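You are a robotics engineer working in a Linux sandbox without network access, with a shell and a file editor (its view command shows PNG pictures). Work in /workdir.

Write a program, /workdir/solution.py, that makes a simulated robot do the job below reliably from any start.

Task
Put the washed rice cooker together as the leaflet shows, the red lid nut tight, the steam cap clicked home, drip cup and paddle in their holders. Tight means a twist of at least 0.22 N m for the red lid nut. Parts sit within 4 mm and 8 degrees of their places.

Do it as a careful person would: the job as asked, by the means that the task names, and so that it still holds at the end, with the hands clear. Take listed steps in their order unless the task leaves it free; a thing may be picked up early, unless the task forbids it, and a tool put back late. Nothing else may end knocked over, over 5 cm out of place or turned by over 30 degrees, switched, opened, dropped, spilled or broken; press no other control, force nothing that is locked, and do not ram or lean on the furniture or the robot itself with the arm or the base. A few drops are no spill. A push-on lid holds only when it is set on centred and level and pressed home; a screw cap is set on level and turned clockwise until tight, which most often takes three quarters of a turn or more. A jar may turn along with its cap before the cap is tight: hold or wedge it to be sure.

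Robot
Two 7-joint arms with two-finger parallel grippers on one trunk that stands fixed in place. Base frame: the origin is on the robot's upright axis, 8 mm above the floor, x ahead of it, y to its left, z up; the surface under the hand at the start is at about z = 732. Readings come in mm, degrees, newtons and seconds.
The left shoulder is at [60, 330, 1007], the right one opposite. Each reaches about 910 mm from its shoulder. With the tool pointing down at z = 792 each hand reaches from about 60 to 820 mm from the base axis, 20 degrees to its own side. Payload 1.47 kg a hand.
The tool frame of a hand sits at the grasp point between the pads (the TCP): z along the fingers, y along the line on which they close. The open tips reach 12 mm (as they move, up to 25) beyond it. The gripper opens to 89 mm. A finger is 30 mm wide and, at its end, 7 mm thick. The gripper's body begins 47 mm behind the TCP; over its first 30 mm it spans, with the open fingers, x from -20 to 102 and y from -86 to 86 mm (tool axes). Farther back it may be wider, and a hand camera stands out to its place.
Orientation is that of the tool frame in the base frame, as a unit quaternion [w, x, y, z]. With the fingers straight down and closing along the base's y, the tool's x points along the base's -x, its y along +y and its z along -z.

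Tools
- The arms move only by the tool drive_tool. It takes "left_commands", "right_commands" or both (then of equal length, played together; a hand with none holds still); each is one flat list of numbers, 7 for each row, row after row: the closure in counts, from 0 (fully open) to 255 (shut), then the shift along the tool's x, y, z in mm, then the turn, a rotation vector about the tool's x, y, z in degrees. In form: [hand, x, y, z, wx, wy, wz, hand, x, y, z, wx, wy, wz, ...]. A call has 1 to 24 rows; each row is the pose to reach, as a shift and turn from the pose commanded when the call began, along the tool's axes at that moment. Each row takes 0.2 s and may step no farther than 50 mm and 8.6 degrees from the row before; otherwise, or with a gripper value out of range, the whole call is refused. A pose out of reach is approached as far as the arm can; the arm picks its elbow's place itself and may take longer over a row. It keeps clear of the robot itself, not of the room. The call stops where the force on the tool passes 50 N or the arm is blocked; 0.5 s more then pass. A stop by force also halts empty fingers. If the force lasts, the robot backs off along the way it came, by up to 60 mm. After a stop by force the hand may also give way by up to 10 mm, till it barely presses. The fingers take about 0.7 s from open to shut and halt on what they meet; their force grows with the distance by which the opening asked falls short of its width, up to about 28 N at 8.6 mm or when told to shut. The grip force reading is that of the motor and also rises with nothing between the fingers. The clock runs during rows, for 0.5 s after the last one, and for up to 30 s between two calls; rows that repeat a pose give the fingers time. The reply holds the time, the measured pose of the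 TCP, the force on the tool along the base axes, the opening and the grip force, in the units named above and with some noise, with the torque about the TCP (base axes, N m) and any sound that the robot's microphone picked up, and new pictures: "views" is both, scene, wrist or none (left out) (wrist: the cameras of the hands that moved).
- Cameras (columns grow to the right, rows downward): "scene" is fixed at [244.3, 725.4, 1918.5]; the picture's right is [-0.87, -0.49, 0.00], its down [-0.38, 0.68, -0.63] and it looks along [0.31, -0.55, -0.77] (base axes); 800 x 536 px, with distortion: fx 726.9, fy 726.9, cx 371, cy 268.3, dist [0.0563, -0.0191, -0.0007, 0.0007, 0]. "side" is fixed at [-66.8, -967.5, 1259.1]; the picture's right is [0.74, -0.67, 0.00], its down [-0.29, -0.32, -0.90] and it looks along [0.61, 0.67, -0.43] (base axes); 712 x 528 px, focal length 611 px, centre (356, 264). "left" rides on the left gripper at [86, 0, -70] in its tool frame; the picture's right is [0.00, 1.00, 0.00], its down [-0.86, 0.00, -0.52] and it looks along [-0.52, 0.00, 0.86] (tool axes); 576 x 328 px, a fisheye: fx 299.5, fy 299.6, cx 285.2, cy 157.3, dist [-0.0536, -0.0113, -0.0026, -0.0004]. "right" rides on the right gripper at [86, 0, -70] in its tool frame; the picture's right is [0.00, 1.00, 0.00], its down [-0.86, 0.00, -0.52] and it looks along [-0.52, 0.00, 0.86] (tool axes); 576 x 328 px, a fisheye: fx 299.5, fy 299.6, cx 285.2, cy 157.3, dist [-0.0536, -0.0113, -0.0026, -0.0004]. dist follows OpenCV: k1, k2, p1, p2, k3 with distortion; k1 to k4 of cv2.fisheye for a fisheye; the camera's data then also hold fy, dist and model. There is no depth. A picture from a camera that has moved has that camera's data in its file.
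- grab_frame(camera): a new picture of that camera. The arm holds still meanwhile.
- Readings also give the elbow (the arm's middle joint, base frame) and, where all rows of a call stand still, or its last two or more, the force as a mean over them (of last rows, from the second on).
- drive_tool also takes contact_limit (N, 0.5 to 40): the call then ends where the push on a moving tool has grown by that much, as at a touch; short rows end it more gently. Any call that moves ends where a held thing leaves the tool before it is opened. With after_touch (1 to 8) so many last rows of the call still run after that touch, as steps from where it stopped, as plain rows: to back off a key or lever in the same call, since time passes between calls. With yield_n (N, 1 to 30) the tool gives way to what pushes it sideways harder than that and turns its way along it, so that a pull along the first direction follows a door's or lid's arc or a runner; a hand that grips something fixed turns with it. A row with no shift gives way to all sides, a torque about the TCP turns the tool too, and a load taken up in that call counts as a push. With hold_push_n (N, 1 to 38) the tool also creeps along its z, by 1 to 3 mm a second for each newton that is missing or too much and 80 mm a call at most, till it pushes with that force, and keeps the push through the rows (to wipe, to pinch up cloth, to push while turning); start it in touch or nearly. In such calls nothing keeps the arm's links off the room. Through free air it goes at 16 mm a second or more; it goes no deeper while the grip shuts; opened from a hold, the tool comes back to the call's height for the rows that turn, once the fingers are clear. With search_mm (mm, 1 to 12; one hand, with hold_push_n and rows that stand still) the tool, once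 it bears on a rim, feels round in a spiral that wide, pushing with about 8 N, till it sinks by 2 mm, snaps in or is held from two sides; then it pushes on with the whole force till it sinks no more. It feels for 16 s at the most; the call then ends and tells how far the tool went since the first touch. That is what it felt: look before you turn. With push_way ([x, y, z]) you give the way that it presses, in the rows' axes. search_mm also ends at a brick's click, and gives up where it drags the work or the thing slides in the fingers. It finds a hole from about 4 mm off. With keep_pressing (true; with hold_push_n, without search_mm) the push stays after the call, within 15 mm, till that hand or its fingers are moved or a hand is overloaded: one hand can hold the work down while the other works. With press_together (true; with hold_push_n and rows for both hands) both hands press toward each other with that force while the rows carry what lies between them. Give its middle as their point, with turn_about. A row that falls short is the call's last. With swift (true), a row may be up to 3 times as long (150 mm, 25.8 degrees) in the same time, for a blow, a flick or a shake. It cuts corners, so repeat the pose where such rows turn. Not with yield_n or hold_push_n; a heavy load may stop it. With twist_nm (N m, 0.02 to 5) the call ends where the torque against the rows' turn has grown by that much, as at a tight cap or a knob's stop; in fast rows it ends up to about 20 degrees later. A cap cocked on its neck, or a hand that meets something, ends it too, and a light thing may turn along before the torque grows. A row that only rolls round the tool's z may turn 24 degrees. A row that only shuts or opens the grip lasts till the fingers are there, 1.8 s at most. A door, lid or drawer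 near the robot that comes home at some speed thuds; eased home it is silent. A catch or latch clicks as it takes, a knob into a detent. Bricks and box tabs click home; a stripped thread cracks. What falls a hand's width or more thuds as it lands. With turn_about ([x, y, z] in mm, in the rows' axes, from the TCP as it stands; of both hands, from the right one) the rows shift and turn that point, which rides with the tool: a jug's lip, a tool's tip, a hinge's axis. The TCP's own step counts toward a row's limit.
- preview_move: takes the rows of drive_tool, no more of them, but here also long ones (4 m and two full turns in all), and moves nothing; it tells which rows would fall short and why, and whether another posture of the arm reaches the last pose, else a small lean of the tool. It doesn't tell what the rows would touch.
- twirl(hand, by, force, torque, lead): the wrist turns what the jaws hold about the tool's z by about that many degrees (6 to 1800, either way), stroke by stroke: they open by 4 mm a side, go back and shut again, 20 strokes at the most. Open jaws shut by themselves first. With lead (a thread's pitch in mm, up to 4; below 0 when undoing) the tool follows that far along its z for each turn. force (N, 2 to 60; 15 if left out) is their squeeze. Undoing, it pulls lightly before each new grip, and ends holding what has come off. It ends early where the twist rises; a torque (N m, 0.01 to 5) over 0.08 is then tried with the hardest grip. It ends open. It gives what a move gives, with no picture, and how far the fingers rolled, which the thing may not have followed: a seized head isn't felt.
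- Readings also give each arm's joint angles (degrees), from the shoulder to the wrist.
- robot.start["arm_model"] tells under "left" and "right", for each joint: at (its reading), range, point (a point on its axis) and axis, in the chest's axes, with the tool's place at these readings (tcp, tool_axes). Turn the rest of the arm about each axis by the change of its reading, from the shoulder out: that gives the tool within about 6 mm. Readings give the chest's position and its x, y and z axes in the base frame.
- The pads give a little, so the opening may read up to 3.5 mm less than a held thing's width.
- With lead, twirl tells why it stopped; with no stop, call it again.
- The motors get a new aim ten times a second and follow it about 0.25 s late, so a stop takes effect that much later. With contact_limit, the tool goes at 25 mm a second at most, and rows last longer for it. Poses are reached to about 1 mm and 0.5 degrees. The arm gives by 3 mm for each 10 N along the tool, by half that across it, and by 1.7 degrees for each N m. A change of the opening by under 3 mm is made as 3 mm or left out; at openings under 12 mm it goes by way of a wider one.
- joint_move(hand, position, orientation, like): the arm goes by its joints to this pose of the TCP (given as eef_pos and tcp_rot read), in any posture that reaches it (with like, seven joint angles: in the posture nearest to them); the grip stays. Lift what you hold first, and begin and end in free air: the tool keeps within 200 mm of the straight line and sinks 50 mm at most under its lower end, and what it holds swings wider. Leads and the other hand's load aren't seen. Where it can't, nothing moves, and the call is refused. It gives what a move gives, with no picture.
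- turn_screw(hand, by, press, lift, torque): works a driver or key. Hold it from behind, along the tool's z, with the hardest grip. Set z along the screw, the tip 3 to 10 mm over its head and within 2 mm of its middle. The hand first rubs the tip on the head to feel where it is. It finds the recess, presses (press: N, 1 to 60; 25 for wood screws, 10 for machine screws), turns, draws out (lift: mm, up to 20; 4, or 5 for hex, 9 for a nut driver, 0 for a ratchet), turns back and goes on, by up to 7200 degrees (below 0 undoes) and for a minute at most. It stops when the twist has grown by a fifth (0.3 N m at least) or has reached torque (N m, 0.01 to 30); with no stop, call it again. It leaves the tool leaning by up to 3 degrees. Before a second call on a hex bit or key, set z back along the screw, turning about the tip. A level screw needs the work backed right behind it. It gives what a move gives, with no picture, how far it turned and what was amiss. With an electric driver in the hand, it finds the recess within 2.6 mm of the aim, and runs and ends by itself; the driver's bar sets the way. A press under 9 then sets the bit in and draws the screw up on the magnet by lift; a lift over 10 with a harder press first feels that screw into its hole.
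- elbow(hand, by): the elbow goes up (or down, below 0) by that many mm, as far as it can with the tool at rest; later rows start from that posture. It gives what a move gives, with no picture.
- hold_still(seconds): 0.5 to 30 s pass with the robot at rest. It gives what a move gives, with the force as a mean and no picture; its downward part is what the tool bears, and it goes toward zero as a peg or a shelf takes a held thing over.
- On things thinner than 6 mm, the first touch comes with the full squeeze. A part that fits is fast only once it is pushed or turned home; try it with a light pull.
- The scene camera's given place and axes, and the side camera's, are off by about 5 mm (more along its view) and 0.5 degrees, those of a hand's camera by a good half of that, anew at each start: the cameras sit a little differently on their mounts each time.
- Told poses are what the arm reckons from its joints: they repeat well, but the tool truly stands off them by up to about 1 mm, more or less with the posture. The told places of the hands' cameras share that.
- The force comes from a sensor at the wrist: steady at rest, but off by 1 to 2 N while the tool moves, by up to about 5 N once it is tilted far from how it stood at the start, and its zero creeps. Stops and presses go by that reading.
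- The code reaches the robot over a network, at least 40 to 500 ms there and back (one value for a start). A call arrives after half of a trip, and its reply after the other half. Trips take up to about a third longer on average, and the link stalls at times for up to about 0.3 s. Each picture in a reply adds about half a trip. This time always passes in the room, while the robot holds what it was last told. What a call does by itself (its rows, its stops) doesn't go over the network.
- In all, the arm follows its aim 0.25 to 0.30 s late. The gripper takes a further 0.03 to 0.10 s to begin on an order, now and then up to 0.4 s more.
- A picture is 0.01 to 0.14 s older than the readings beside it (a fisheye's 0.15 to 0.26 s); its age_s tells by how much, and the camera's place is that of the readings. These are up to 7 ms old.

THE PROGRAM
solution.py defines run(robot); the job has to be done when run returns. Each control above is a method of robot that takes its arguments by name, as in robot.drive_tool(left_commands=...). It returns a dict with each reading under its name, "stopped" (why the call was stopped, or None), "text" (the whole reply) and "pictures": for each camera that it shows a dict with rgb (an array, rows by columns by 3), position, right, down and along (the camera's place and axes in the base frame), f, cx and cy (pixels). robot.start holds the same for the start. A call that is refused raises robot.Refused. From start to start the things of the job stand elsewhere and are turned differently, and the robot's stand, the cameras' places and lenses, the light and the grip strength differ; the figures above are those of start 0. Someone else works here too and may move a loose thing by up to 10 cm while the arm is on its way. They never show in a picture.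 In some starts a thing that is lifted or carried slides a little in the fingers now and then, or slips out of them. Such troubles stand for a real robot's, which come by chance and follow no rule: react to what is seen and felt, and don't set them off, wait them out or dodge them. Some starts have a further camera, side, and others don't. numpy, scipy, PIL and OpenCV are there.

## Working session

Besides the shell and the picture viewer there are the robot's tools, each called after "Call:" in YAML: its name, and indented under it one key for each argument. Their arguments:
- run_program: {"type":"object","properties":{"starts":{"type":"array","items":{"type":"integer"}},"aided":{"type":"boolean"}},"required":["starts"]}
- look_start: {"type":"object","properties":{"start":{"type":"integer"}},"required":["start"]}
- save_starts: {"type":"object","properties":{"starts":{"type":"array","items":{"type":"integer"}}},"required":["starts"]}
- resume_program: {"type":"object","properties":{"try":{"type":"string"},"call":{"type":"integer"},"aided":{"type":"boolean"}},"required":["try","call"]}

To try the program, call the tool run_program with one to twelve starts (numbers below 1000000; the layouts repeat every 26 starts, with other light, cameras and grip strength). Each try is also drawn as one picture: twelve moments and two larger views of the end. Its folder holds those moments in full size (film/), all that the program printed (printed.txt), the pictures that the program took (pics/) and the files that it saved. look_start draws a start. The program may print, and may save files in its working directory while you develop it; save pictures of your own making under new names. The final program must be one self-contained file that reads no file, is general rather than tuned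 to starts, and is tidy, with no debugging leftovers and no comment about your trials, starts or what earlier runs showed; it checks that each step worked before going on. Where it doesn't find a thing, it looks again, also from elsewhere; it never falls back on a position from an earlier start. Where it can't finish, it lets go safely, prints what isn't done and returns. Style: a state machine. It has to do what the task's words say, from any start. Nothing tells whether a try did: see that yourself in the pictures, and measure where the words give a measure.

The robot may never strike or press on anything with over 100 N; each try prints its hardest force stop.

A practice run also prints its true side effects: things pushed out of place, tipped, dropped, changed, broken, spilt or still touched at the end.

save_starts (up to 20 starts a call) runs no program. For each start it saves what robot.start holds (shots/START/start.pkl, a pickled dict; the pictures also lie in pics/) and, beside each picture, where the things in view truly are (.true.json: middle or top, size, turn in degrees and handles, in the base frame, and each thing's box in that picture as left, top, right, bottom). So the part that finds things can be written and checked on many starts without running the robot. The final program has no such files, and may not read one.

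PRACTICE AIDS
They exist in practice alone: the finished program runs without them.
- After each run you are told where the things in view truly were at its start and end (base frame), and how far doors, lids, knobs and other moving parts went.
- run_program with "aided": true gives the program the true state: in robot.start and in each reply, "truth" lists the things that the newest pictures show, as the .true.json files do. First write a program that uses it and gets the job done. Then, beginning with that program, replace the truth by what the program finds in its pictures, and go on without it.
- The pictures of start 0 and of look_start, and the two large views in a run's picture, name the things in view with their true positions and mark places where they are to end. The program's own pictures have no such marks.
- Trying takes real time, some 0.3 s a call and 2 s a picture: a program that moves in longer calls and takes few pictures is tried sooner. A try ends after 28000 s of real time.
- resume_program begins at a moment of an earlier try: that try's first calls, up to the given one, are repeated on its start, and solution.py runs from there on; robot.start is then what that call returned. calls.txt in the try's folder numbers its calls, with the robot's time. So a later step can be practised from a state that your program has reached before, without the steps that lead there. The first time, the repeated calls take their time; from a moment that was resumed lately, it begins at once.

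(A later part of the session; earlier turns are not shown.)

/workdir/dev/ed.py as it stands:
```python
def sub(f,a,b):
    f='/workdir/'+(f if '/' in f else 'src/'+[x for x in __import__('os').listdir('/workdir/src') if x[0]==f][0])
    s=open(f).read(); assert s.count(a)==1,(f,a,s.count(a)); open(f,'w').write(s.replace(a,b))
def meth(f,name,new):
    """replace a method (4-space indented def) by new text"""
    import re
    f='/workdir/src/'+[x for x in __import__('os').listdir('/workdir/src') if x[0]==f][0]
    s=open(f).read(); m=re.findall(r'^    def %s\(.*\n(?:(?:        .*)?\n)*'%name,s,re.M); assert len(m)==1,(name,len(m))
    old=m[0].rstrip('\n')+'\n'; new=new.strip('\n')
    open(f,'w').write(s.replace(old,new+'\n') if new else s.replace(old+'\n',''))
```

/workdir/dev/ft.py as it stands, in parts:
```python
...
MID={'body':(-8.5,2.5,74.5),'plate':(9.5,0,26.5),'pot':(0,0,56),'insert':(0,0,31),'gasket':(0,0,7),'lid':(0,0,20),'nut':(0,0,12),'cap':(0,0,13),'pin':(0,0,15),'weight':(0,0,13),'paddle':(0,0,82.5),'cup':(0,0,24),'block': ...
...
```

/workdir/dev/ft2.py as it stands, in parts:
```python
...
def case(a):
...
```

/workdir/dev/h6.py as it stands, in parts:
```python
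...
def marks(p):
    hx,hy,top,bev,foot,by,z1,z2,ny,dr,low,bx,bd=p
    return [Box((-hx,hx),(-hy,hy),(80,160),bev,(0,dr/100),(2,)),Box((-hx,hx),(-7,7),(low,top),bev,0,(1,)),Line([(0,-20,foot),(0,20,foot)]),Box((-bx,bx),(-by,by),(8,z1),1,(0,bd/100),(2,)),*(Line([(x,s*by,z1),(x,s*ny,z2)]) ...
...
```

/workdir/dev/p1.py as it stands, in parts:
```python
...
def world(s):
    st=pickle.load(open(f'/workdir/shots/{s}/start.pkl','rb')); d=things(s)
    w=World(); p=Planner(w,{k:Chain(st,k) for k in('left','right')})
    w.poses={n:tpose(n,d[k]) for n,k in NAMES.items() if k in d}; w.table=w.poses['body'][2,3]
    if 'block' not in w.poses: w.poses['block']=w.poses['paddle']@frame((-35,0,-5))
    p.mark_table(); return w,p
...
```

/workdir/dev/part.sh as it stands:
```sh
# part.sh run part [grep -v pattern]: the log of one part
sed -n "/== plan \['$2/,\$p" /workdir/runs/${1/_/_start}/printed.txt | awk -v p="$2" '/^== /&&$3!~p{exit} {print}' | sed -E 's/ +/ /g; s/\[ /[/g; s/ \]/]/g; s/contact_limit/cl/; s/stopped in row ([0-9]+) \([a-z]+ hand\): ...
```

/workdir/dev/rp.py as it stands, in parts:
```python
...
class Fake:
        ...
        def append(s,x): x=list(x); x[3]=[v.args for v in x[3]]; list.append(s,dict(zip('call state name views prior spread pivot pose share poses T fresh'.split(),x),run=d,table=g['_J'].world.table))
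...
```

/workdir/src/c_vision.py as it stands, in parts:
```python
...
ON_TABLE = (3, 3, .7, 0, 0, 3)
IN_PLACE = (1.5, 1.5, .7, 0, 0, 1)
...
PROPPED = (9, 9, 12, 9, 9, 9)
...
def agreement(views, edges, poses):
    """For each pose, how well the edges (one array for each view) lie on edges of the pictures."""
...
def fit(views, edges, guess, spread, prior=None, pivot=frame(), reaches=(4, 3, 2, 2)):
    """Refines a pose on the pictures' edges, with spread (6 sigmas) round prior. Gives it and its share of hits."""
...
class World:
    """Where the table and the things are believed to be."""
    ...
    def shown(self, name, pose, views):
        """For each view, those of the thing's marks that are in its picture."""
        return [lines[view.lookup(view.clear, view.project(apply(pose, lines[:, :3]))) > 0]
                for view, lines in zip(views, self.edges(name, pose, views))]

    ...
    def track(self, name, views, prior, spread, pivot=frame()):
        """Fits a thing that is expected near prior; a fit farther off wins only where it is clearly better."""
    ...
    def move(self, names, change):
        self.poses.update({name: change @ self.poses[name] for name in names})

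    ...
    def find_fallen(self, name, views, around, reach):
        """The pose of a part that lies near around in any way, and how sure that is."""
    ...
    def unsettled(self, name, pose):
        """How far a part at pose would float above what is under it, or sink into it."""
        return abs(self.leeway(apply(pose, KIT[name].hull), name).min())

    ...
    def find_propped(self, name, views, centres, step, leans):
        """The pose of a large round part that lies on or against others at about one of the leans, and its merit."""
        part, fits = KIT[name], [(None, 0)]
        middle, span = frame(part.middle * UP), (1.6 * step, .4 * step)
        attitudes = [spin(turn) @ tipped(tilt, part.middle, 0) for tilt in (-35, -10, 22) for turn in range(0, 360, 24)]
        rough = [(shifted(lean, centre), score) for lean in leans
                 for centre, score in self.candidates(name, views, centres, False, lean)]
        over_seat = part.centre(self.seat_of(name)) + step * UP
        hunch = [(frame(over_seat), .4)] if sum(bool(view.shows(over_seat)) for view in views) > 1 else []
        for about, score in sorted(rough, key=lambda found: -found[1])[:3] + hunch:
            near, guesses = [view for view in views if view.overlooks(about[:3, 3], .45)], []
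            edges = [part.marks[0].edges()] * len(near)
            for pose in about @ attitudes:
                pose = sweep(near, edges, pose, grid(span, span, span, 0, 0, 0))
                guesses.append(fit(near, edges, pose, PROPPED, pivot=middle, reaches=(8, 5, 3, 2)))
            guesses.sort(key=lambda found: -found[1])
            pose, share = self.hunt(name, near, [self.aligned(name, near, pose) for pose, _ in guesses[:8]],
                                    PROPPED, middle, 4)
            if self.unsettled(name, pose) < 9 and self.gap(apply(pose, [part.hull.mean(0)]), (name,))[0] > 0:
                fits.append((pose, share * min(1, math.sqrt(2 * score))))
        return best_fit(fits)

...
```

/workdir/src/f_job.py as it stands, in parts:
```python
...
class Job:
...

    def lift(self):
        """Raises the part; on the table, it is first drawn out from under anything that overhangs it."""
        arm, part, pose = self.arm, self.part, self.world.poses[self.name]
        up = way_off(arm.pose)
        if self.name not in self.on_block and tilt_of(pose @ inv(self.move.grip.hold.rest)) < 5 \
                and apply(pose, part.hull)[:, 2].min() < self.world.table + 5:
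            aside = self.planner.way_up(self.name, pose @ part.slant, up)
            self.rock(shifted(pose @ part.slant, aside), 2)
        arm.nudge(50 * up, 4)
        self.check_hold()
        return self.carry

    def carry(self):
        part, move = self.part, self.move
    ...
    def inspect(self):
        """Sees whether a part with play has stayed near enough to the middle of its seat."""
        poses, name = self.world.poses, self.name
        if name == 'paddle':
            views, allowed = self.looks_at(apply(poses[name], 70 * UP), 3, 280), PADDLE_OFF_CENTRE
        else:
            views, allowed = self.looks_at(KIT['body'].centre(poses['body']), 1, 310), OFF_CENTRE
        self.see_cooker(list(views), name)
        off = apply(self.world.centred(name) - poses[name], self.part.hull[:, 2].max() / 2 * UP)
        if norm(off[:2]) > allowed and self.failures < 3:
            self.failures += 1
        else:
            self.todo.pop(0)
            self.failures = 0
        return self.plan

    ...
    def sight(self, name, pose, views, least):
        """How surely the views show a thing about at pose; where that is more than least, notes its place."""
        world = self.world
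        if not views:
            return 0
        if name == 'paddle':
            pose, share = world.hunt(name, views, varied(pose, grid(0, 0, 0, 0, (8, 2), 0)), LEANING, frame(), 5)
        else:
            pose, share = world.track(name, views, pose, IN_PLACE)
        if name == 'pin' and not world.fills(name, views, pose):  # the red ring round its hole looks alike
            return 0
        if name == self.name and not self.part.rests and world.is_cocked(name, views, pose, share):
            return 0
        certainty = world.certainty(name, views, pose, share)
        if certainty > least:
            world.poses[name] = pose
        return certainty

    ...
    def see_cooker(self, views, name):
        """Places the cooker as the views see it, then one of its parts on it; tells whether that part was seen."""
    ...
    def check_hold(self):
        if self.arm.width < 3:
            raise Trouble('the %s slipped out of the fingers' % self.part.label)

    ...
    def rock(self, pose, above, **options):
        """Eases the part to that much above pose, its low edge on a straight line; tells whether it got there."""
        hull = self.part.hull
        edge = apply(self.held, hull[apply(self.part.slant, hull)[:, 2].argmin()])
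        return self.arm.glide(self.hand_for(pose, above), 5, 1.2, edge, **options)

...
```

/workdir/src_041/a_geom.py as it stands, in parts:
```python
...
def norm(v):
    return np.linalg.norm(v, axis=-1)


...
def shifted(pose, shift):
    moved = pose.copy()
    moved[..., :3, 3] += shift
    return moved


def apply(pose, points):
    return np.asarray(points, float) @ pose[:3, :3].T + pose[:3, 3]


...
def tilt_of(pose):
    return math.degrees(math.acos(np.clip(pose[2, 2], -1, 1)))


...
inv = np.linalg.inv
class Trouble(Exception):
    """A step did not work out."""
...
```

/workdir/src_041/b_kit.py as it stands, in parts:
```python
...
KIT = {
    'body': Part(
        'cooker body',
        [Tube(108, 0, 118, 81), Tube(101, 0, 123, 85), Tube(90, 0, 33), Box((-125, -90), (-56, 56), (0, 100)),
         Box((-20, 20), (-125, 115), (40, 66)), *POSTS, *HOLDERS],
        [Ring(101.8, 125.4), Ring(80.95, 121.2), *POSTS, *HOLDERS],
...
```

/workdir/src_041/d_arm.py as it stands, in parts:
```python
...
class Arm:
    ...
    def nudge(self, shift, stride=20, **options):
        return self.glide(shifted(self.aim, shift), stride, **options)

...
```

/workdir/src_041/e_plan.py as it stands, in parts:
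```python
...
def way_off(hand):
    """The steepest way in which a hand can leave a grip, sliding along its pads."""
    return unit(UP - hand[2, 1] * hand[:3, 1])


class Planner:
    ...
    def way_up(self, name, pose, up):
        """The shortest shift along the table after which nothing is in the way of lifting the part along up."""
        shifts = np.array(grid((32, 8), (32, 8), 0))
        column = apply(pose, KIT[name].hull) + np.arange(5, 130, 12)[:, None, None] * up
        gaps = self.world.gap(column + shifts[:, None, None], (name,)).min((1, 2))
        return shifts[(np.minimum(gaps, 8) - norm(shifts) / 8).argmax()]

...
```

```bash
cd /workdir; grep -B2 "== plan \['plate" runs/044_start86/printed.txt | grep "find.*propped" | cut -c1-100; grep "find plate" runs/044_start86/printed.txt | awk '$3>.55' | cut -c1-90 | head -12; echo; bash dev/part.sh 044_85 gasket NOTHING 200 | awk '/== grasp/{n++} n==2' | sed -E 's/\[(255|160)\.[^]]*\]//' | cut -c1-130 | head -24; grep -A9 "== inspect \['insert" runs/044_start85/printed.txt | grep -v "^      \." | cut -c1-170
```

```text
   find plate 0.62 err [-79.5 118.5  70.5] yaw -60.2 tilt 0.5/72 propped
   find plate 0.62 err [-79.5 118.5  70.5] yaw -60.2 tilt 0.5/72 propped
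   find plate 0.71 err [-76.3 122.5  67.8] yaw -47.4 tilt 5.3/72 propped
   find plate 0.00 - propped
   find plate 0.68 err [-79.3 122.8  64.9] yaw -51.1 tilt 6.9/72 propped
   find plate 0.50 err [-68.2 233.2  67.4] yaw -169.3 tilt 55.8/72 propped
   find plate 0.72 err [-77.3 118.   54.9] yaw -54.3 tilt 9.2/72 propped
   find plate 0.00 - propped
   find plate 0.93 err [ 0.9  1.6 -0.2] yaw -0.0 tilt 0.0/0
   find plate 0.62 err [-79.5 118.5  70.5] yaw -60.2 tilt 0.5/72 propped
   find plate 0.62 err [-79.5 118.5  70.5] yaw -60.2 tilt 0.5/72 propped
   find plate 0.56 err [-66.7 130.7  69. ] yaw 28.0 tilt 3.9/72 propped
   find plate 0.56 err [-66.7 130.7  69. ] yaw 28.0 tilt 3.9/72 propped
   find plate 0.58 err [-88.8 108.2  90.2] yaw 151.8 tilt 8.8/72 propped
   find plate 0.71 err [-76.3 122.5  67.8] yaw -47.4 tilt 5.3/72 propped
   find plate 0.58 err [-78.8 118.7  70.4] yaw -49.9 tilt 0.6/72 propped
   find plate 0.58 err [-78.8 118.7  70.4] yaw -49.9 tilt 0.6/72 propped
   find plate 0.56 err [-66.6 131.1  69.7] yaw 28.9 tilt 3.3/72 propped
   find plate 0.56 err [-66.6 131.1  69.7] yaw 28.9 tilt 3.3/72 propped
   find plate 0.56 err [ 214.1 -128.   -11.4] yaw -85.7 tilt 30.7/72 propped

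== grasp ['gasket'] call 130 t 269
 .131 r  [710.7 -351.5 900.9] F [0.7 0.3 -0.3] T0.00 w 32.8 
 .132 r  [716.8 -331.5 874.6] F [0.8 -0.1 -0.4] T0.03 w 32.8 
 .133 r  {'cl': 4} [718.1 -332.5 842.3] F [0.8 0 -0.3] T0.02 w 32.8 
 .134 r  [719.1 -331.4 842.2] F [0.6 0.1 -0.5] T0.00 w 32.8 
 .135 r  [717.8 -332.1 842.3] F [0.7 0.1 -0.6] T0.01 w 32.8 
 .136 r  [718. -332.2 842.2] F [0.8 -0.1 -0.5] T0.02 w 32.8 
 .137 r  [718.9 -331. 841.9] F [0.8 0 -0.6] T0.04 w 32.8 
 .138 r  [719. -330.9 842.3] F [0.8 0 -0.6] T0.03 w 32.8 
 .139 r  [718.6 -331.9 842.4] F [0.5 0.1 -0.5] T0.03 w 18.4 
 .140 r  [715.5 -336.8 887.5] F [-0.1 -3.1 -13.4] T0.34 w 20.0 
== carry ['gasket'] call 140 t 284
 .141 r  [716.7 -331.5 1032.4] F [0.6 0.1 -1.1] T0.00 w 18.4 
 .142 r  [670.8 -204.8 1030.] F [0.6 -0.1 -0.6] T-0.02 w 18.4 
 .143 r  [617.5 -104.8 1076.7] F [0.4 -0.3 -0.9] T0.00 w 18.4 
 .144 r  {'cl': 8} [615.2 -100.2 951.3] F [0.2 -0.2 -0.7] T-0.01 w 18.4 TOUCH10
Trouble: the right arm was stopped on its way: TOUCH10 as was asked; the commanded pose now lies on the row's line, as far along a
== recover ['gasket'] call 144 t 302
== put_aside ['gasket'] call 144 t 302
 .145 r  [615.4 -100.1 961.8] F [0.3 0 -0.9] T-0.01 w 18.4 
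== carry ['gasket'] call 145 t 303
 .146 r  [615.2 -100.2 1052.1] F [0.4 0 -1.] T-0.02 w 18.4 
 .147 r  [671.9 -210.8 1033.6] F [0.4 0.2 -0.8] T-0.03 w 18.4 
 .148 r  [717.4 -331.5 1062.2] F [0.7 0.5 -1.3] T-0.01 w 18.4 
== inspect ['insert'] call 231 t 536 cpu 141
   track sight body 1.00 d [0.4 0.6 0.2] [-0.  0. -0.] err [-0.3  1.  -1.3] yaw 0.3 tilt 0.0/0 | prior err [-0.7  0.4 -1.5] yaw 0.3 tilt 0.0/0
   track sight insert 0.42 d [-0.5 -1.9 -0.1] [-0. -0. -0.] err [-0.8  8.9 -1. ] yaw -0.0 tilt 0.0/0 | prior err [-0.9 10.9 -0.9] yaw -0.0 tilt 0.0/0
   INSP insert est [-0.2  0.9] tilt 0.0 true [-0.1 -9. ] 0
== plan ['plate'] call 235 t 542 cpu 141
   move right seat w 14 lean 15 cost 1.1 [-9. 55. -0. 69. -0. 40.  1.] [18. 25. -0. 98. -5. 43. 17.]
== approach ['plate'] call 235 t 542 cpu 142
```

```bash
cd /workdir/dev; cat > e_.py <<'E'
from ed import *
meth('f','lift','''
    def lift(self):
        """Raises the part; on the table, it is first drawn clear of anything that overhangs it or pokes through it."""
        arm, part, pose = self.arm, self.part, self.world.poses[self.name]
        up = way_off(arm.pose)
        slides = self.name == 'gasket' or tilt_of(pose @ inv(self.move.grip.hold.rest)) < 5
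        if slides and self.name not in self.on_block and apply(pose, part.hull)[:, 2].min() < self.world.table + 6:
            aside = self.planner.way_up(self.name, pose @ part.slant, up)
            self.rock(shifted(pose @ part.slant, aside), 2)
        arm.nudge(50 * up, 4)
        self.check_hold()
        return self.carry
''')
sub('f','''        self.see_cooker(list(views), name)
''','''        if not self.see_cooker(list(views), name) and self.failures < 2:
            raise Trouble('the %s has left its seat' % self.part.label)
''')
sub('f','''            pose, share = world.track(name, views, pose, IN_PLACE)
''','''            pose, share = world.track(name, views, pose, ON_TABLE if name == 'insert' else IN_PLACE)
''')
E
python e_.py; cat > t_.py <<'E'
from ft2 import *
hu=World.hunt
def hunt(s,n,views,*a):
    p,m=hu(s,n,views,*a)
    if m>.55 and a[1]==PROPPED and s.unsettled(n,p)<9:
        E=[l[abs(norm(l[:,:2])-KIT[n].marks[0].radius)>3] for l in s.shown(n,p,views)]
        print(A,'sh%.2f'%m,'e%.0f'%norm(apply(p,MID[n])-t['centre']),'detail %.2f ag %.2f'%(fit(views,E,p,(0,)*6,reaches=(2,))[1],agreement(views,E,p[None])[0]),flush=True)
    return p,m
World.hunt=hunt
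for A in sys.argv[1:]:
    n,g,w,around,t,st=case(A); w.find_fallen(n,g,around,230)
E
for r in 74 85 86 87; do grep -h "== search" ../runs/044_start$r/printed.txt | awk -v r=$r '{gsub(/[^a-z]/,"",$3); printf "044_%s:%s:%s ",r,$5,$3}'; done > /tmp/cases.txt; cat /tmp/cases.txt; echo; (timeout 500 python t_.py $(cat /tmp/cases.txt) 2>&1 | uniq > /tmp/f1.txt &); timeout 500 python t_.py 042_83:200:plate 043_86:190:plate 042_71:425:plate 042_83:135:gasket 042_74:246:gasket 042_74:868:lid 032_49:46:pot 030_40:44:pot 042_78:179:insert 2>&1 | uniq > /tmp/f2.txt; sleep 60; cat /tmp/f[12].txt
```

```text
044_74:98:gasket 044_74:164:plate 044_85:103:gasket 044_85:155:gasket 044_85:255:plate 044_86:102:gasket 044_86:179:plate 044_86:219:plate 044_86:288:plate 044_86:355:plate 044_86:415:plate 044_87:101:gasket 044_87:159:plate 
042_83:200:plate sh0.82 e2 detail 0.91 ag 0.55
043_86:190:plate sh0.59 e187 detail 0.44 ag -0.08
043_86:190:plate sh0.57 e236 detail 0.20 ag 0.41
043_86:190:plate sh0.57 e171 detail 0.35 ag 0.06
043_86:190:plate sh0.88 e15 detail 0.00 ag 0.00
043_86:190:plate sh0.57 e171 detail 0.35 ag 0.06
042_71:425:plate sh0.59 e37 detail 0.33 ag 0.10
042_83:135:gasket sh0.83 e2 detail 0.80 ag 0.91
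042_74:246:gasket sh0.57 e241 detail 0.00 ag -0.00
042_74:246:gasket sh0.58 e138 detail 0.31 ag 0.16
042_74:246:gasket sh0.89 e2 detail 0.80 ag 0.77
042_74:246:gasket sh0.88 e2 detail 0.78 ag 0.76
042_74:246:gasket sh0.88 e2 detail 0.78 ag 0.77
042_74:246:gasket sh0.58 e138 detail 0.31 ag 0.16
042_74:868:lid sh0.95 e1 detail 0.98 ag 0.85
042_74:868:lid sh0.96 e1 detail 0.98 ag 0.85
032_49:46:pot sh0.87 e1 detail 0.87 ag 0.82
030_40:44:pot sh0.85 e1 detail 0.83 ag 0.79
```

```bash
cd /workdir/dev; sleep 100; cat /tmp/f1.txt | head -30; cat > e_.py <<'E'
from ed import *
sub('c','''                fits.append((pose, share * min(1, math.sqrt(2 * score))))
''','''                details = [lines[abs(norm(lines[:, :2]) - part.marks[0].radius) > 3]
                           for lines in self.shown(name, pose, near)]  # the outlines of these parts are much alike
                _, detail = fit(near, details, pose, np.zeros(6), reaches=(2,))
                fits.append((pose, math.sqrt(share * detail * min(1, 2 * score))))
''')
E
python e_.py; sed -n '/def find_propped/,/def find_block/p' ../src/c_vision.py
```

```text
044_74:98:gasket sh0.88 e1 detail 0.83 ag 0.79
044_74:98:gasket sh0.88 e1 detail 0.84 ag 0.78
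044_74:164:plate sh0.91 e1 detail 0.85 ag 0.64
044_74:164:plate sh0.91 e1 detail 0.83 ag 0.64
044_74:164:plate sh0.91 e1 detail 0.84 ag 0.64
044_85:155:gasket sh0.70 e1 detail 0.49 ag 0.54
044_85:155:gasket sh0.68 e1 detail 0.46 ag 0.52
044_86:102:gasket sh0.72 e1 detail 0.65 ag 0.81
044_86:102:gasket sh0.74 e1 detail 0.65 ag 0.81
044_86:102:gasket sh0.73 e1 detail 0.66 ag 0.82
044_86:102:gasket sh0.72 e1 detail 0.64 ag 0.82
044_86:219:plate sh0.66 e162 detail 0.34 ag -0.04
044_86:288:plate sh0.64 e159 detail 0.32 ag -0.11
044_86:355:plate sh0.67 e162 detail 0.35 ag -0.05
044_86:415:plate sh0.61 e161 detail 0.27 ag -0.05
044_87:101:gasket sh0.87 e1 detail 0.85 ag 0.89
    def find_propped(self, name, views, centres, step, leans):
        """The pose of a large round part that lies on or against others at about one of the leans, and its merit."""
        part, fits = KIT[name], [(None, 0)]
        middle, span = frame(part.middle * UP), (1.6 * step, .4 * step)
        attitudes = [spin(turn) @ tipped(tilt, part.middle, 0) for tilt in (-35, -10, 22) for turn in range(0, 360, 24)]
        rough = [(shifted(lean, centre), score) for lean in leans
                 for centre, score in self.candidates(name, views, centres, False, lean)]
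        over_seat = part.centre(self.seat_of(name)) + step * UP
        hunch = [(frame(over_seat), .4)] if sum(bool(view.shows(over_seat)) for view in views) > 1 else []
        for about, score in sorted(rough, key=lambda found: -found[1])[:3] + hunch:
            near, guesses = [view for view in views if view.overlooks(about[:3, 3], .45)], []
            edges = [part.marks[0].edges()] * len(near)
            for pose in about @ attitudes:
                pose = sweep(near, edges, pose, grid(span, span, span, 0, 0, 0))
                guesses.append(fit(near, edges, pose, PROPPED, pivot=middle, reaches=(8, 5, 3, 2)))
            guesses.sort(key=lambda found: -found[1])
            pose, share = self.hunt(name, near, [self.aligned(name, near, pose) for pose, _ in guesses[:8]],
                                    PROPPED, middle, 4)
            if self.unsettled(name, pose) < 9 and self.gap(apply(pose, [part.hull.mean(0)]), (name,))[0] > 0:
                details = [lines[abs(norm(lines[:, :2]) - part.marks[0].radius) > 3]
                           for lines in self.shown(name, pose, near)]  # the outlines of these parts are much alike
                _, detail = fit(near, details, pose, np.zeros(6), reaches=(2,))
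                fits.append((pose, math.sqrt(share * detail * min(1, 2 * score))))
        return best_fit(fits)

    def find_block(self, views):
```

```bash
cd /workdir; sed -i 's/hunch = \[(frame(over_seat), .4)\]/hunch = [(frame(over_seat), 1)]/' src/c_vision.py; awk 'length>120{print FILENAME": "FNR": "length}' src/*; bash dev/mk.sh; cp -r src src_045; pkill -f t_.py; tail -3 solution.py
```

```text
ARM_MODEL={'arm_model': {'left': {'at': [94.77, -26.08, -57.63, 116.81, -22.23, 78.74, -135.54], 'range': [[-175.0, 175.0], [-116.0, 118.0], [-175.0, 175.0], [-3.0, 181.0], [-175.0, 175.0], [-95.0, 178.0], [-175.0, 175.0]], 'point': [[60.0, 330.0, 0.0], [60.0, 330.0, 0.0], [70.7, 458.4, 263.2], [112.8, 429.5, 275.5], [382.8, 205.0, 279.1], [382.8, 205.0, 279.1], [436.9, 151.6, 182.1]], 'axis': [[0.0, 0.0, -1.0], [0.9965, -0.0832, 0.0], [-0.0366, -0.4381, -0.8982], [0.5966, 0.7115, -0.3713], [-0.6991, 0.688, 0.195], [0.7014, 0.7128, -0.0003], [0.0, 0.0005, 1.0]], 'slides': [False, False, False, False, False, False, False], 'tcp': [437.0, 151.6, 32.3], 'tool_axes': [[-1.0, 0.0013, 0.0], [0.0013, 1.0, -0.0005], [0.0, -0.0005, -1.0]]}, 'right': {'at': [64.68, -30.04, -36.41, 121.88, -17.34, 83.45, -145.77], 'range': [[-175.0, 175.0], [-116.0, 118.0], [-175.0, 175.0], [-3.0, 181.0], [-175.0, 175.0], [-95.0, 178.0], [-175.0, 175.0]], 'point': [[60.0, -330.0, 0.0], [60.0, -330.0, 0.0], [-2.7, -462.6, 253.6], [41.1, -442.9, 274.8], [342.6, -266.1, 308.8], [342.6, -266.1, 308.8], [405.3, -223.3, 211.7]], 'axis': [[0.0, 0.0, 1.0], [-0.9039, 0.4277, 0.0], [-0.2141, -0.4525, 0.8657], [-0.5077, 0.8087, 0.2971], [0.8217, 0.5582, -0.1151], [-0.5619, 0.8272, 0.0011], [-0.0015, 0.0003, -1.0]], 'slides': [False, False, False, False, False, False, False], 'tcp': [405.1, -223.3, 61.9], 'tool_axes':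 [[-1.0, 0.0008, 0.0015], [0.0008, 1.0, 0.0003], [-0.0015, 0.0003, -1.0]]}}}
```

Call:
run_program:
  starts: [88,89,90,91,92,93,94,95,96,97]
  aided: true

```text
start 88: the program ran to its end; ended at 1115 s after 626 calls; force stops 0; side effects: none; picture: runs/045_start88/film.png
truly, at the start (base frame, mm): rice cooker body middle [685.0, -122.0, 823.0], turned -92.0 degrees; inner pot middle [866.0, 193.0, 804.0], turned -104.0 degrees; steaming insert middle [559.0, 131.0, 779.0], turned -98.0 degrees; grey sealing gasket middle [643.0, -378.0, 755.0], turned -89.0 degrees; steel pressure plate middle [864.0, -371.0, 775.0], turned -90.0 degrees; cream lid shell middle [629.0, -623.0, 768.0], turned -119.0 degrees; pressure weight middle [648.0, 250.0, 762.0], turned -63.0 degrees; red float pin middle [562.0, 362.0, 768.0], turned -85.0 degrees; drip cup middle [870.0, -505.0, 772.0], turned -96.0 degrees; rice paddle middle [637.0, 344.0, 836.0], turned -85.0 degrees; red lid nut middle [584.0, 245.0, 760.0], turned -90.0 degrees; black steam cap middle [571.0, 318.0, 771.0], turned -85.0 degrees
truly, at the end (base frame, mm): rice cooker body middle [685.0, -122.0, 823.0], turned -92.0 degrees; inner pot middle [695.0, -124.0, 839.0], turned -94.0 degrees; steaming insert middle [695.0, -124.0, 818.0], turned -116.0 degrees; grey sealing gasket middle [694.0, -125.0, 878.0], turned -62.0 degrees; steel pressure plate middle [703.0, -126.0, 906.0], turned -93.0 degrees; cream lid shell middle [693.0, -124.0, 908.0], turned -93.0 degrees; pressure weight middle [746.0, -128.0, 930.0], turned -3.0 degrees; red float pin middle [708.0, -73.0, 907.0], turned -48.0 degrees; drip cup middle [700.0, 3.0, 822.0], turned -92.0 degrees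; rice paddle middle [687.0, -258.0, 861.0], turned -3.0 degrees; red lid nut middle [693.0, -125.0, 924.0], turned -130.0 degrees; black steam cap middle [702.0, -177.0, 913.0], turned -58.0 degrees; draining block middle [604.0, 341.0, 769.0], turned -85.0 degrees

start 89: the program ran to its end; ended at 1682 s after 856 calls; force stops 0; side effects: none; picture: runs/045_start89/film.png
truly, at the start (base frame, mm): rice cooker body middle [675.0, -224.0, 816.0], turned -98.0 degrees; inner pot middle [840.0, 33.0, 798.0], turned -100.0 degrees; steaming insert middle [632.0, 20.0, 773.0], turned -101.0 degrees; grey sealing gasket middle [589.0, -477.0, 749.0], turned -106.0 degrees; steel pressure plate middle [798.0, -519.0, 768.0], turned -102.0 degrees; cream lid shell middle [549.0, -689.0, 762.0], turned -107.0 degrees; pressure weight middle [679.0, 127.0, 755.0], turned -97.0 degrees; red float pin middle [575.0, 287.0, 762.0], turned -75.0 degrees; drip cup middle [775.0, -652.0, 766.0], turned -71.0 degrees; rice paddle middle [652.0, 281.0, 829.0], turned -75.0 degrees; red lid nut middle [513.0, 125.0, 754.0], turned -64.0 degrees; black steam cap middle [591.0, 245.0, 765.0], turned -75.0 degrees
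truly, at the end (base frame, mm): rice cooker body middle [675.0, -224.0, 816.0], turned -98.0 degrees; inner pot middle [683.0, -225.0, 833.0], turned -98.0 degrees; steaming insert middle [684.0, -227.0, 812.0], turned -127.0 degrees; grey sealing gasket middle [683.0, -226.0, 872.0], turned -84.0 degrees; steel pressure plate middle [692.0, -228.0, 899.0], turned -98.0 degrees; cream lid shell middle [683.0, -227.0, 902.0], turned -98.0 degrees; pressure weight middle [735.0, -234.0, 923.0], turned -135.0 degrees; red float pin middle [703.0, -177.0, 901.0], turned -114.0 degrees; drip cup middle [937.0, -392.0, 752.0], turned -100.0 degrees; rice paddle middle [666.0, -360.0, 854.0], turned -7.0 degrees; red lid nut middle [683.0, -227.0, 918.0], turned -111.0 degrees; black steam cap middle [687.0, -280.0, 907.0], turned 173.0 degrees; draining block middle [620.0, 273.0, 763.0], turned -75.0 degrees

start 90: the program ran to its end; ended at 939 s after 538 calls; force stops 0; side effects: none; picture: runs/045_start90/film.png
truly, at the start (base frame, mm): rice cooker body middle [669.0, -167.0, 819.0], turned -90.0 degrees; inner pot middle [856.0, 116.0, 801.0], turned -95.0 degrees; steaming insert middle [630.0, 66.0, 776.0], turned -85.0 degrees; grey sealing gasket middle [589.0, -412.0, 752.0], turned -90.0 degrees; steel pressure plate middle [798.0, -426.0, 771.0], turned -89.0 degrees; cream lid shell middle [660.0, -626.0, 765.0], turned -89.0 degrees; pressure weight middle [489.0, 117.0, 758.0], turned -98.0 degrees; red float pin middle [488.0, 338.0, 765.0], turned -80.0 degrees; drip cup middle [795.0, -605.0, 769.0], turned -115.0 degrees; rice paddle middle [564.0, 326.0, 832.0], turned -80.0 degrees; red lid nut middle [630.0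, 210.0, 756.0], turned -76.0 degrees; black steam cap middle [501.0, 295.0, 767.0], turned -80.0 degrees; draining block middle [531.0, 321.0, 766.0], turned -80.0 degrees
truly, at the end (base frame, mm): rice cooker body middle [669.0, -167.0, 819.0], turned -90.0 degrees; inner pot middle [678.0, -168.0, 836.0], turned -92.0 degrees; steaming insert middle [678.0, -167.0, 815.0], turned -101.0 degrees; grey sealing gasket middle [678.0, -168.0, 875.0], turned -107.0 degrees; steel pressure plate middle [688.0, -170.0, 902.0], turned -91.0 degrees; cream lid shell middle [679.0, -169.0, 905.0], turned -91.0 degrees; pressure weight middle [731.0, -170.0, 926.0], turned -129.0 degrees; red float pin middle [692.0, -117.0, 904.0], turned -122.0 degrees; drip cup middle [678.0, -41.0, 819.0], turned -90.0 degrees; rice paddle middle [678.0, -303.0, 857.0], turned 0.0 degrees; red lid nut middle [679.0, -169.0, 920.0], turned -115.0 degrees; black steam cap middle [690.0, -221.0, 910.0], turned 163.0 degrees; draining block middle [531.0, 321.0, 766.0], turned -80.0 degrees

start 91: the program ran to its end; ended at 853 s after 508 calls; force stops 0; side effects: none; picture: runs/045_start91/film.png
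truly, at the start (base frame, mm): rice cooker body middle [654.0, -176.0, 814.0], turned -86.0 degrees; inner pot middle [823.0, 131.0, 796.0], turned -87.0 degrees; steaming insert middle [530.0, 61.0, 771.0], turned -84.0 degrees; grey sealing gasket middle [514.0, -461.0, 747.0], turned -76.0 degrees; steel pressure plate middle [850.0, -426.0, 766.0], turned -82.0 degrees; cream lid shell middle [594.0, -683.0, 760.0], turned -93.0 degrees; pressure weight middle [607.0, 198.0, 753.0], turned -71.0 degrees; red float pin middle [555.0, 364.0, 760.0], turned -116.0 degrees; drip cup middle [797.0, -623.0, 764.0], turned -110.0 degrees; rice paddle middle [610.0, 309.0, 827.0], turned -116.0 degrees; red lid nut middle [403.0, 35.0, 751.0], turned -68.0 degrees; black steam cap middle [540.0, 321.0, 762.0], turned -116.0 degrees; draining block middle [580.0, 324.0, 761.0], turned -116.0 degrees
truly, at the end (base frame, mm): rice cooker body middle [654.0, -176.0, 814.0], turned -86.0 degrees; inner pot middle [662.0, -176.0, 831.0], turned -87.0 degrees; steaming insert middle [663.0, -176.0, 810.0], turned -97.0 degrees; grey sealing gasket middle [663.0, -176.0, 870.0], turned -43.0 degrees; steel pressure plate middle [672.0, -175.0, 897.0], turned -87.0 degrees; cream lid shell middle [663.0, -176.0, 900.0], turned -88.0 degrees; pressure weight middle [715.0, -173.0, 921.0], turned -118.0 degrees; red float pin middle [673.0, -124.0, 899.0], turned -87.0 degrees; drip cup middle [653.0, -51.0, 814.0], turned 95.0 degrees; rice paddle middle [672.0, -310.0, 852.0], turned 4.0 degrees; red lid nut middle [663.0, -176.0, 915.0], turned -104.0 degrees; black steam cap middle [677.0, -227.0, 905.0], turned 153.0 degrees; draining block middle [580.0, 324.0,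 761.0], turned -116.0 degrees

start 92: the program ran to its end; ended at 917 s after 514 calls; force stops 0; side effects: none; picture: runs/045_start92/film.png
truly, at the start (base frame, mm): rice cooker body middle [662.0, -36.0, 820.0], turned -81.0 degrees; inner pot middle [907.0, 183.0, 802.0], turned -58.0 degrees; steaming insert middle [606.0, 211.0, 777.0], turned -82.0 degrees; grey sealing gasket middle [674.0, -295.0, 753.0], turned -84.0 degrees; steel pressure plate middle [898.0, -283.0, 772.0], turned -86.0 degrees; cream lid shell middle [677.0, -503.0, 766.0], turned -79.0 degrees; pressure weight middle [690.0, 324.0, 759.0], turned -98.0 degrees; red float pin middle [589.0, 468.0, 766.0], turned -102.0 degrees; drip cup middle [924.0, -428.0, 770.0], turned -45.0 degrees; rice paddle middle [656.0, 428.0, 833.0], turned -102.0 degrees; red lid nut middle [443.0, 175.0, 757.0], turned -49.0 degrees; black steam cap middle [585.0, 423.0, 768.0], turned -102.0 degrees; draining block middle [624.0, 435.0, 767.0], turned -102.0 degrees
truly, at the end (base frame, mm): rice cooker body middle [662.0, -36.0, 820.0], turned -81.0 degrees; inner pot middle [670.0, -37.0, 837.0], turned -82.0 degrees; steaming insert middle [670.0, -37.0, 816.0], turned -104.0 degrees; grey sealing gasket middle [671.0, -37.0, 876.0], turned -107.0 degrees; steel pressure plate middle [680.0, -36.0, 903.0], turned -82.0 degrees; cream lid shell middle [670.0, -37.0, 906.0], turned -82.0 degrees; pressure weight middle [722.0, -30.0, 927.0], turned -166.0 degrees; red float pin middle [675.0, 16.0, 905.0], turned -157.0 degrees; drip cup middle [652.0, 89.0, 820.0], turned 98.0 degrees; rice paddle middle [691.0, -169.0, 858.0], turned 9.0 degrees; red lid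 nut middle [670.0, -37.0, 921.0], turned -93.0 degrees; black steam cap middle [689.0, -87.0, 911.0], turned 142.0 degrees; draining block middle [623.0, 435.0, 767.0], turned -102.0 degrees

start 93: the program ran to its end; ended at 1097 s after 662 calls; force stops 0; side effects: none; picture: runs/045_start93/film.png
truly, at the start (base frame, mm): rice cooker body middle [641.0, 22.0, 808.0], turned -82.0 degrees; inner pot middle [924.0, 248.0, 789.0], turned -76.0 degrees; steaming insert middle [661.0, 261.0, 764.0], turned -83.0 degrees; grey sealing gasket middle [651.0, -248.0, 740.0], turned -68.0 degrees; steel pressure plate middle [887.0, -204.0, 760.0], turned -77.0 degrees; cream lid shell middle [707.0, -471.0, 753.0], turned -84.0 degrees; pressure weight middle [593.0, 389.0, 746.0], turned -93.0 degrees; red float pin middle [554.0, 494.0, 753.0], turned -61.0 degrees; drip cup middle [934.0, -373.0, 757.0], turned -59.0 degrees; rice paddle middle [631.0, 507.0, 821.0], turned -61.0 degrees; red lid nut middle [535.0, 310.0, 745.0], turned -98.0 degrees; black steam cap middle [580.0, 457.0, 756.0], turned -61.0 degrees; draining block middle [601.0, 492.0, 754.0], turned -61.0 degrees
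truly, at the end (base frame, mm): rice cooker body middle [641.0, 22.0, 808.0], turned -82.0 degrees; inner pot middle [652.0, 21.0, 824.0], turned -83.0 degrees; steaming insert middle [651.0, 22.0, 803.0], turned -103.0 degrees; grey sealing gasket middle [651.0, 21.0, 863.0], turned -45.0 degrees; steel pressure plate middle [660.0, 21.0, 891.0], turned -82.0 degrees; cream lid shell middle [650.0, 21.0, 893.0], turned -82.0 degrees; pressure weight middle [703.0, 27.0, 914.0], turned -85.0 degrees; red float pin middle [654.0, 74.0, 892.0], turned -154.0 degrees; drip cup middle [633.0, 147.0, 808.0], turned -82.0 degrees; rice paddle middle [668.0, -111.0, 846.0], turned 8.0 degrees; red lid nut middle [651.0, 20.0, 909.0], turned -84.0 degrees; black steam cap middle [669.0, -29.0, 898.0], turned -89.0 degrees; draining block middle [601.0, 491.0, 754.0], turned -61.0 degrees

start 94: the program ran to its end; ended at 939 s after 512 calls; force stops 0; side effects: none; picture: runs/045_start94/film.png
truly, at the start (base frame, mm): rice cooker body middle [681.0, -118.0, 807.0], turned -87.0 degrees; inner pot middle [806.0, 179.0, 788.0], turned -78.0 degrees; steaming insert middle [518.0, 111.0, 763.0], turned -87.0 degrees; grey sealing gasket middle [583.0, -404.0, 739.0], turned -87.0 degrees; steel pressure plate middle [839.0, -360.0, 759.0], turned -87.0 degrees; cream lid shell middle [657.0, -618.0, 752.0], turned -94.0 degrees; pressure weight middle [660.0, 234.0, 745.0], turned -118.0 degrees; red float pin middle [543.0, 411.0, 752.0], turned -95.0 degrees; drip cup middle [887.0, -493.0, 756.0], turned -109.0 degrees; rice paddle middle [614.0, 380.0, 820.0], turned -95.0 degrees; red lid nut middle [439.0, 246.0, 744.0], turned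 -65.0 degrees; black steam cap middle [544.0, 365.0, 755.0], turned -95.0 degrees; draining block middle [581.0, 382.0, 753.0], turned -95.0 degrees
truly, at the end (base frame, mm): rice cooker body middle [681.0, -118.0, 807.0], turned -87.0 degrees; inner pot middle [691.0, -120.0, 823.0], turned -88.0 degrees; steaming insert middle [692.0, -120.0, 802.0], turned -101.0 degrees; grey sealing gasket middle [691.0, -121.0, 862.0], turned -41.0 degrees; steel pressure plate middle [700.0, -121.0, 890.0], turned -87.0 degrees; cream lid shell middle [690.0, -121.0, 892.0], turned -87.0 degrees; pressure weight middle [742.0, -119.0, 913.0], turned -146.0 degrees; red float pin middle [700.0, -68.0, 891.0], turned -58.0 degrees; drip cup middle [683.0, 8.0, 806.0], turned -87.0 degrees; rice paddle middle [696.0, -253.0, 845.0], turned 3.0 degrees; red lid nut middle [690.0, -121.0, 908.0], turned -119.0 degrees; black steam cap middle [705.0, -172.0, 897.0], turned 107.0 degrees; draining block middle [580.0, 383.0, 753.0], turned -95.0 degrees

start 95: the program ran to its end; ended at 869 s after 523 calls; force stops 0; side effects: none; picture: runs/045_start95/film.png
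truly, at the start (base frame, mm): rice cooker body middle [646.0, -34.0, 813.0], turned -88.0 degrees; inner pot middle [924.0, 218.0, 794.0], turned -63.0 degrees; steaming insert middle [648.0, 226.0, 769.0], turned -83.0 degrees; grey sealing gasket middle [554.0, -314.0, 745.0], turned -86.0 degrees; steel pressure plate middle [864.0, -274.0, 765.0], turned -86.0 degrees; cream lid shell middle [676.0, -526.0, 758.0], turned -61.0 degrees; pressure weight middle [509.0, 226.0, 752.0], turned -103.0 degrees; red float pin middle [489.0, 430.0, 758.0], turned -50.0 degrees; drip cup middle [878.0, -400.0, 762.0], turned -89.0 degrees; rice paddle middle [561.0, 458.0, 826.0], turned -50.0 degrees; red lid nut middle [500.0, 295.0, 750.0], turned -88.0 degrees; black steam cap middle [522.0, 399.0, 761.0], turned -50.0 degrees
truly, at the end (base frame, mm): rice cooker body middle [646.0, -34.0, 813.0], turned -88.0 degrees; inner pot middle [655.0, -37.0, 829.0], turned -89.0 degrees; steaming insert middle [655.0, -38.0, 808.0], turned -97.0 degrees; grey sealing gasket middle [654.0, -36.0, 868.0], turned -54.0 degrees; steel pressure plate middle [664.0, -36.0, 896.0], turned -89.0 degrees; cream lid shell middle [654.0, -36.0, 898.0], turned -89.0 degrees; pressure weight middle [708.0, -34.0, 920.0], turned -113.0 degrees; red float pin middle [665.0, 16.0, 897.0], turned -135.0 degrees; drip cup middle [650.0, 92.0, 812.0], turned 92.0 degrees; rice paddle middle [658.0, -168.0, 851.0], turned 2.0 degrees; red lid nut middle [655.0, -36.0, 914.0], turned -124.0 degrees; black steam cap middle [668.0, -88.0, 903.0], turned -179.0 degrees; draining block middle [535.0, 436.0, 759.0], turned -50.0 degrees

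start 96: the program ran to its end; ended at 767 s after 376 calls; force stops 0; side effects: none; picture: runs/045_start96/film.png
truly, at the start (base frame, mm): rice cooker body middle [651.0, -186.0, 822.0], turned -98.0 degrees; inner pot middle [850.0, 88.0, 803.0], turned -95.0 degrees; steaming insert middle [560.0, 68.0, 778.0], turned -93.0 degrees; grey sealing gasket middle [553.0, -438.0, 754.0], turned -92.0 degrees; steel pressure plate middle [798.0, -460.0, 774.0], turned -96.0 degrees; cream lid shell middle [560.0, -658.0, 767.0], turned -100.0 degrees; pressure weight middle [677.0, 95.0, 761.0], turned -101.0 degrees; red float pin middle [592.0, 356.0, 767.0], turned -110.0 degrees; drip cup middle [820.0, -603.0, 771.0], turned -90.0 degrees; rice paddle middle [652.0, 307.0, 835.0], turned -110.0 degrees; red lid nut middle [724.0, 147.0, 759.0], turned -97.0 degrees; black steam cap middle [581.0, 312.0, 770.0], turned -110.0 degrees
truly, at the end (base frame, mm): rice cooker body middle [651.0, -186.0, 822.0], turned -98.0 degrees; inner pot middle [658.0, -190.0, 838.0], turned -98.0 degrees; steaming insert middle [659.0, -189.0, 817.0], turned -114.0 degrees; grey sealing gasket middle [658.0, -189.0, 877.0], turned -70.0 degrees; steel pressure plate middle [669.0, -190.0, 905.0], turned -99.0 degrees; cream lid shell middle [659.0, -188.0, 907.0], turned -99.0 degrees; pressure weight middle [677.0, 95.0, 761.0], turned -101.0 degrees; red float pin middle [592.0, 356.0, 767.0], turned -110.0 degrees; drip cup middle [820.0, -603.0, 771.0], turned -90.0 degrees; rice paddle middle [652.0, 307.0, 835.0], turned -110.0 degrees; red lid nut middle [837.0, -95.0, 759.0], turned 51.0 degrees; black steam cap middle [581.0, 312.0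, 770.0], turned -110.0 degrees; draining block middle [621.0, 319.0, 768.0], turned -110.0 degrees

start 97: the program ran to its end; ended at 1162 s after 602 calls; force stops 0; side effects: none; picture: runs/045_start97/film.png
truly, at the start (base frame, mm): rice cooker body middle [726.0, -207.0, 824.0], turned -101.0 degrees; inner pot middle [887.0, 74.0, 806.0], turned -84.0 degrees; steaming insert middle [658.0, 46.0, 781.0], turned -87.0 degrees; grey sealing gasket middle [578.0, -445.0, 757.0], turned -102.0 degrees; steel pressure plate middle [811.0, -477.0, 776.0], turned -100.0 degrees; cream lid shell middle [599.0, -672.0, 770.0], turned -106.0 degrees; pressure weight middle [703.0, 209.0, 763.0], turned -125.0 degrees; red float pin middle [676.0, 329.0, 770.0], turned -101.0 degrees; drip cup middle [859.0, -625.0, 774.0], turned -94.0 degrees; rice paddle middle [743.0, 289.0, 837.0], turned -101.0 degrees; red lid nut middle [551.0, 178.0, 762.0], turned -75.0 degrees; black steam cap middle [672.0, 283.0, 773.0], turned -101.0 degrees
truly, at the end (base frame, mm): rice cooker body middle [726.0, -207.0, 824.0], turned -101.0 degrees; inner pot middle [733.0, -211.0, 841.0], turned -101.0 degrees; steaming insert middle [733.0, -211.0, 820.0], turned -113.0 degrees; grey sealing gasket middle [734.0, -211.0, 880.0], turned -127.0 degrees; steel pressure plate middle [743.0, -212.0, 907.0], turned -101.0 degrees; cream lid shell middle [733.0, -210.0, 910.0], turned -101.0 degrees; pressure weight middle [785.0, -222.0, 931.0], turned 169.0 degrees; red float pin middle [754.0, -161.0, 909.0], turned -57.0 degrees; drip cup middle [758.0, -87.0, 824.0], turned 80.0 degrees; rice paddle middle [708.0, -342.0, 862.0], turned -11.0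 degrees; red lid nut middle [734.0, -211.0, 926.0], turned -122.0 degrees; black steam cap middle [735.0, -263.0, 915.0], turned -67.0 degrees
```

```bash
cd /workdir; python dev/rep.py 045 | sed 's/Trouble: //g' | cut -c1-1000
```

```text
045_start88 |pot l40 (alig body 0.53 e0.9) |insert r8 |gasket r0 <<the sealing gasket slipped out of the fingers>> RECOVER SEARCH r0 |insert |plate r30 |lid r0 |nut r25 |cap r30 |pin l30 |weight r30 <<the right arm was stopped on its way: stopped in row 4 (right hand): the held thing left the tool; th>> RECOVER SEARCH l90> <<the left arm was stopped on its way: stopped in row 8 (left hand): the held thing left the tool; the >> RECOVER SEARCH l-90> r-32 |lid |paddle l-53> (appr paddle 0.80 e2.7) <<REFUSED joint_move it found no way there; nothing moved>> <<REFUSED joint_move it found no way there; nothing moved>> r-63 POISE r-20 POISE |cup r30> l30 |lid | END [] t1115 paddle 3.8/1
045_start89 |pot l50 |insert r8 <<the right arm was stopped on its way: stopped in row 5 (right hand): the held thing left the tool; th>> RECOVER SEARCH r15 (appr insert 0.99 e3.1) (alig body 0.94 e2.5) (alig pot 0.86 e2.9) (chec body 0.98 e2.4) |gasket r0 (appr gasket 0.95 e2.6) (alig gasket 0.87 e3.1) (alig body 0.87 e2.5) (alig pot 0.87 e2.9) (chec body 0.80 e2.6) (chec body 1.00 e2.5) |insert (insp body 0.99 e2.3) |plate r15 (appr plate 0.98 e3.1) (chec body 0.94 e2.4) (chec plate 0.81 e2.4) |lid r-15 (appr lid 0.97 e2.5) (alig lid 0.90 e2.5) (alig plate 0.40 e3.0) (chec body 0.77 e2.8) (chec lid 0.95 e2.9) |nut r12 (alig nut 1.00 e2.7) (alig body 0.86 e2.3) (alig lid 0.97 e2.8) (chec nut 0.76 e2.5) (leav body 0.91 e2.5) (leav lid 0.95 e2.9) (leav body 0.91 e2.5) |cap r30 (alig cap 0.93 e2.4) |pin r30 (appr pin 0.73 e2.4) (alig pin 0.90 e2.4) (alig body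 0.85 e2.3) (alig lid 0.96 e2.8) (chec body 0.84 e2.3) |weight r30 (appr weight 0.93 e2.5) (alig weight 0.92 e3.5) (alig body 0.99 
045_start90 |pot l40 (alig body 0.52 e1.5) |insert r8 <<the fingers did not close on the steaming insert>> RECOVER SEARCH r15 |gasket r0 |insert (insp body 1.00 e2.3) (insp insert 0.98 e3.5) r8 RECENTRE (insp body 1.00 e2.3) (insp insert 0.95 e3.1) |plate r15 |lid r-15 |nut r25 |cap r30 |pin r30 |weight r15 |lid |paddle r-63 POISE r-20 POISE |cup r30> (appr cup 0.74 e2.5) r10 |lid (insp body 0.90 e2.4) r-15 RECENTRE (insp body 0.90 e2.4) | END [] t939 paddle 3.6/1
045_start91 |pot l40 |insert r8 |gasket r0 |insert |plate r30 |lid r-15 |nut r0 |cap r30 |pin l30 |weight r30 |lid |paddle l-63> r-63 POISE r0 POISE |cup r30> r0 |lid | END [] t853
045_start92 |pot l50 (alig body 0.50 e2.0) (alig body 0.50 e2.7) |insert l15 |gasket r0 |insert |plate r30 |lid r-15 |nut r12 |cap l30 |pin l15 |weight l30 |lid |paddle l-63> r-63 POISE |cup r45> SEARCH l0 |lid | END [] t916 paddle 3.5/1
045_start93 |pot l50 |insert l8 |gasket r0 <<the fingers did not close on the sealing gasket>> RECOVER SEARCH r15 |insert |plate r30 |lid r-15 <<the right arm was stopped on its way: stopped in row 10 (right hand): the held thing left the tool; t>> RECOVER SEARCH r15 |nut l12 |cap l15 |pin l15 |weight l15 |lid |paddle l-63> r-63 POISE r-63 POISE |cup r65> <<the right arm was stopped on its way: stopped in row 10 (right hand): the held thing left the tool; t>> RECOVER SEARCH r104> SEARCH r-35> l0 (appr cup 0.47 e1.1) (chec cup 0.52 e1.4) |lid | END [] t1097 paddle 3.0/1 cup 1.5/89
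045_start94 |pot l30 |insert r8 |gasket r0 |insert |plate r30 |lid r-15 |nut r12 |cap l45 (alig lid 0.36 e1.4) |pin l30 |weight r30 |lid r0 RECENTRE |paddle l-63> r-63 POISE |cup r35> l15 |lid | END [] t939 paddle 3.2/2
045_start95 |pot l50 |insert l15 |gasket r0 |insert |plate r30 |lid r-15 |nut r25 |cap l30 |pin l15 |weight r15 <<the fingers did not close on the pressure weight>> RECOVER SEARCH r30 |lid |paddle l-63> r-63 POISE |cup r30> l0 |lid | END [] t868
045_start96 |pot l40 (alig body 0.53 e2.4) |insert r8 |gasket r0 |insert (insp insert 0.94 e2.3) |plate r15 (alig gasket 0.00 e2.7) |lid r-15 <<the fingers did not close on the lid shell>> RECOVER SEARCH r-15 |nut l40 (appr nut 0.95 e2.4) <<the left arm was stopped on its way: stopped in row 14 (left hand): the held thing left the tool; the>> RECOVER SEARCH <<no grip found for the red lid nut>> RECOVER SEARCH <<no grip found for the red lid nut>> RECOVER SEARCH <<no grip found for the red lid nut>> RECOVER SEARCH <<no grip found for the red lid nut>> RECOVER SEARCH <<no grip found for the red lid nut>> RECOVER SEARCH <<no grip found for the red lid nut>> RECOVER SEARCH <<no grip found for the red lid nut>> RECOVER <<Not done: red lid nut, steam cap, float pin, pressure weight, rice paddle, drip cup>> END ['nut'] t766 nut 259.8/0 cap 578.6/0 pin 522.1/0 weight 338.0/0 paddle 626.0/1 cup 561.0/0
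045_start97 |pot l60 |insert r15 |gasket r0 <<the right arm was stopped on its way: stopped in row 5 (right hand): the held thing left the tool; th>> RECOVER SEARCH r0 |insert |plate r30 |lid r-15 |nut r12 |cap r45 |pin l45 |weight r45 <<the right arm was stopped on its way: stopped in row 5 (right hand): the held thing left the tool; th>> RECOVER SEARCH l90> r-32 |lid |paddle l-63> r-63 POISE r-63 POISE |cup r45> r20 |lid | END [] t1161 paddle 3.5/1
```

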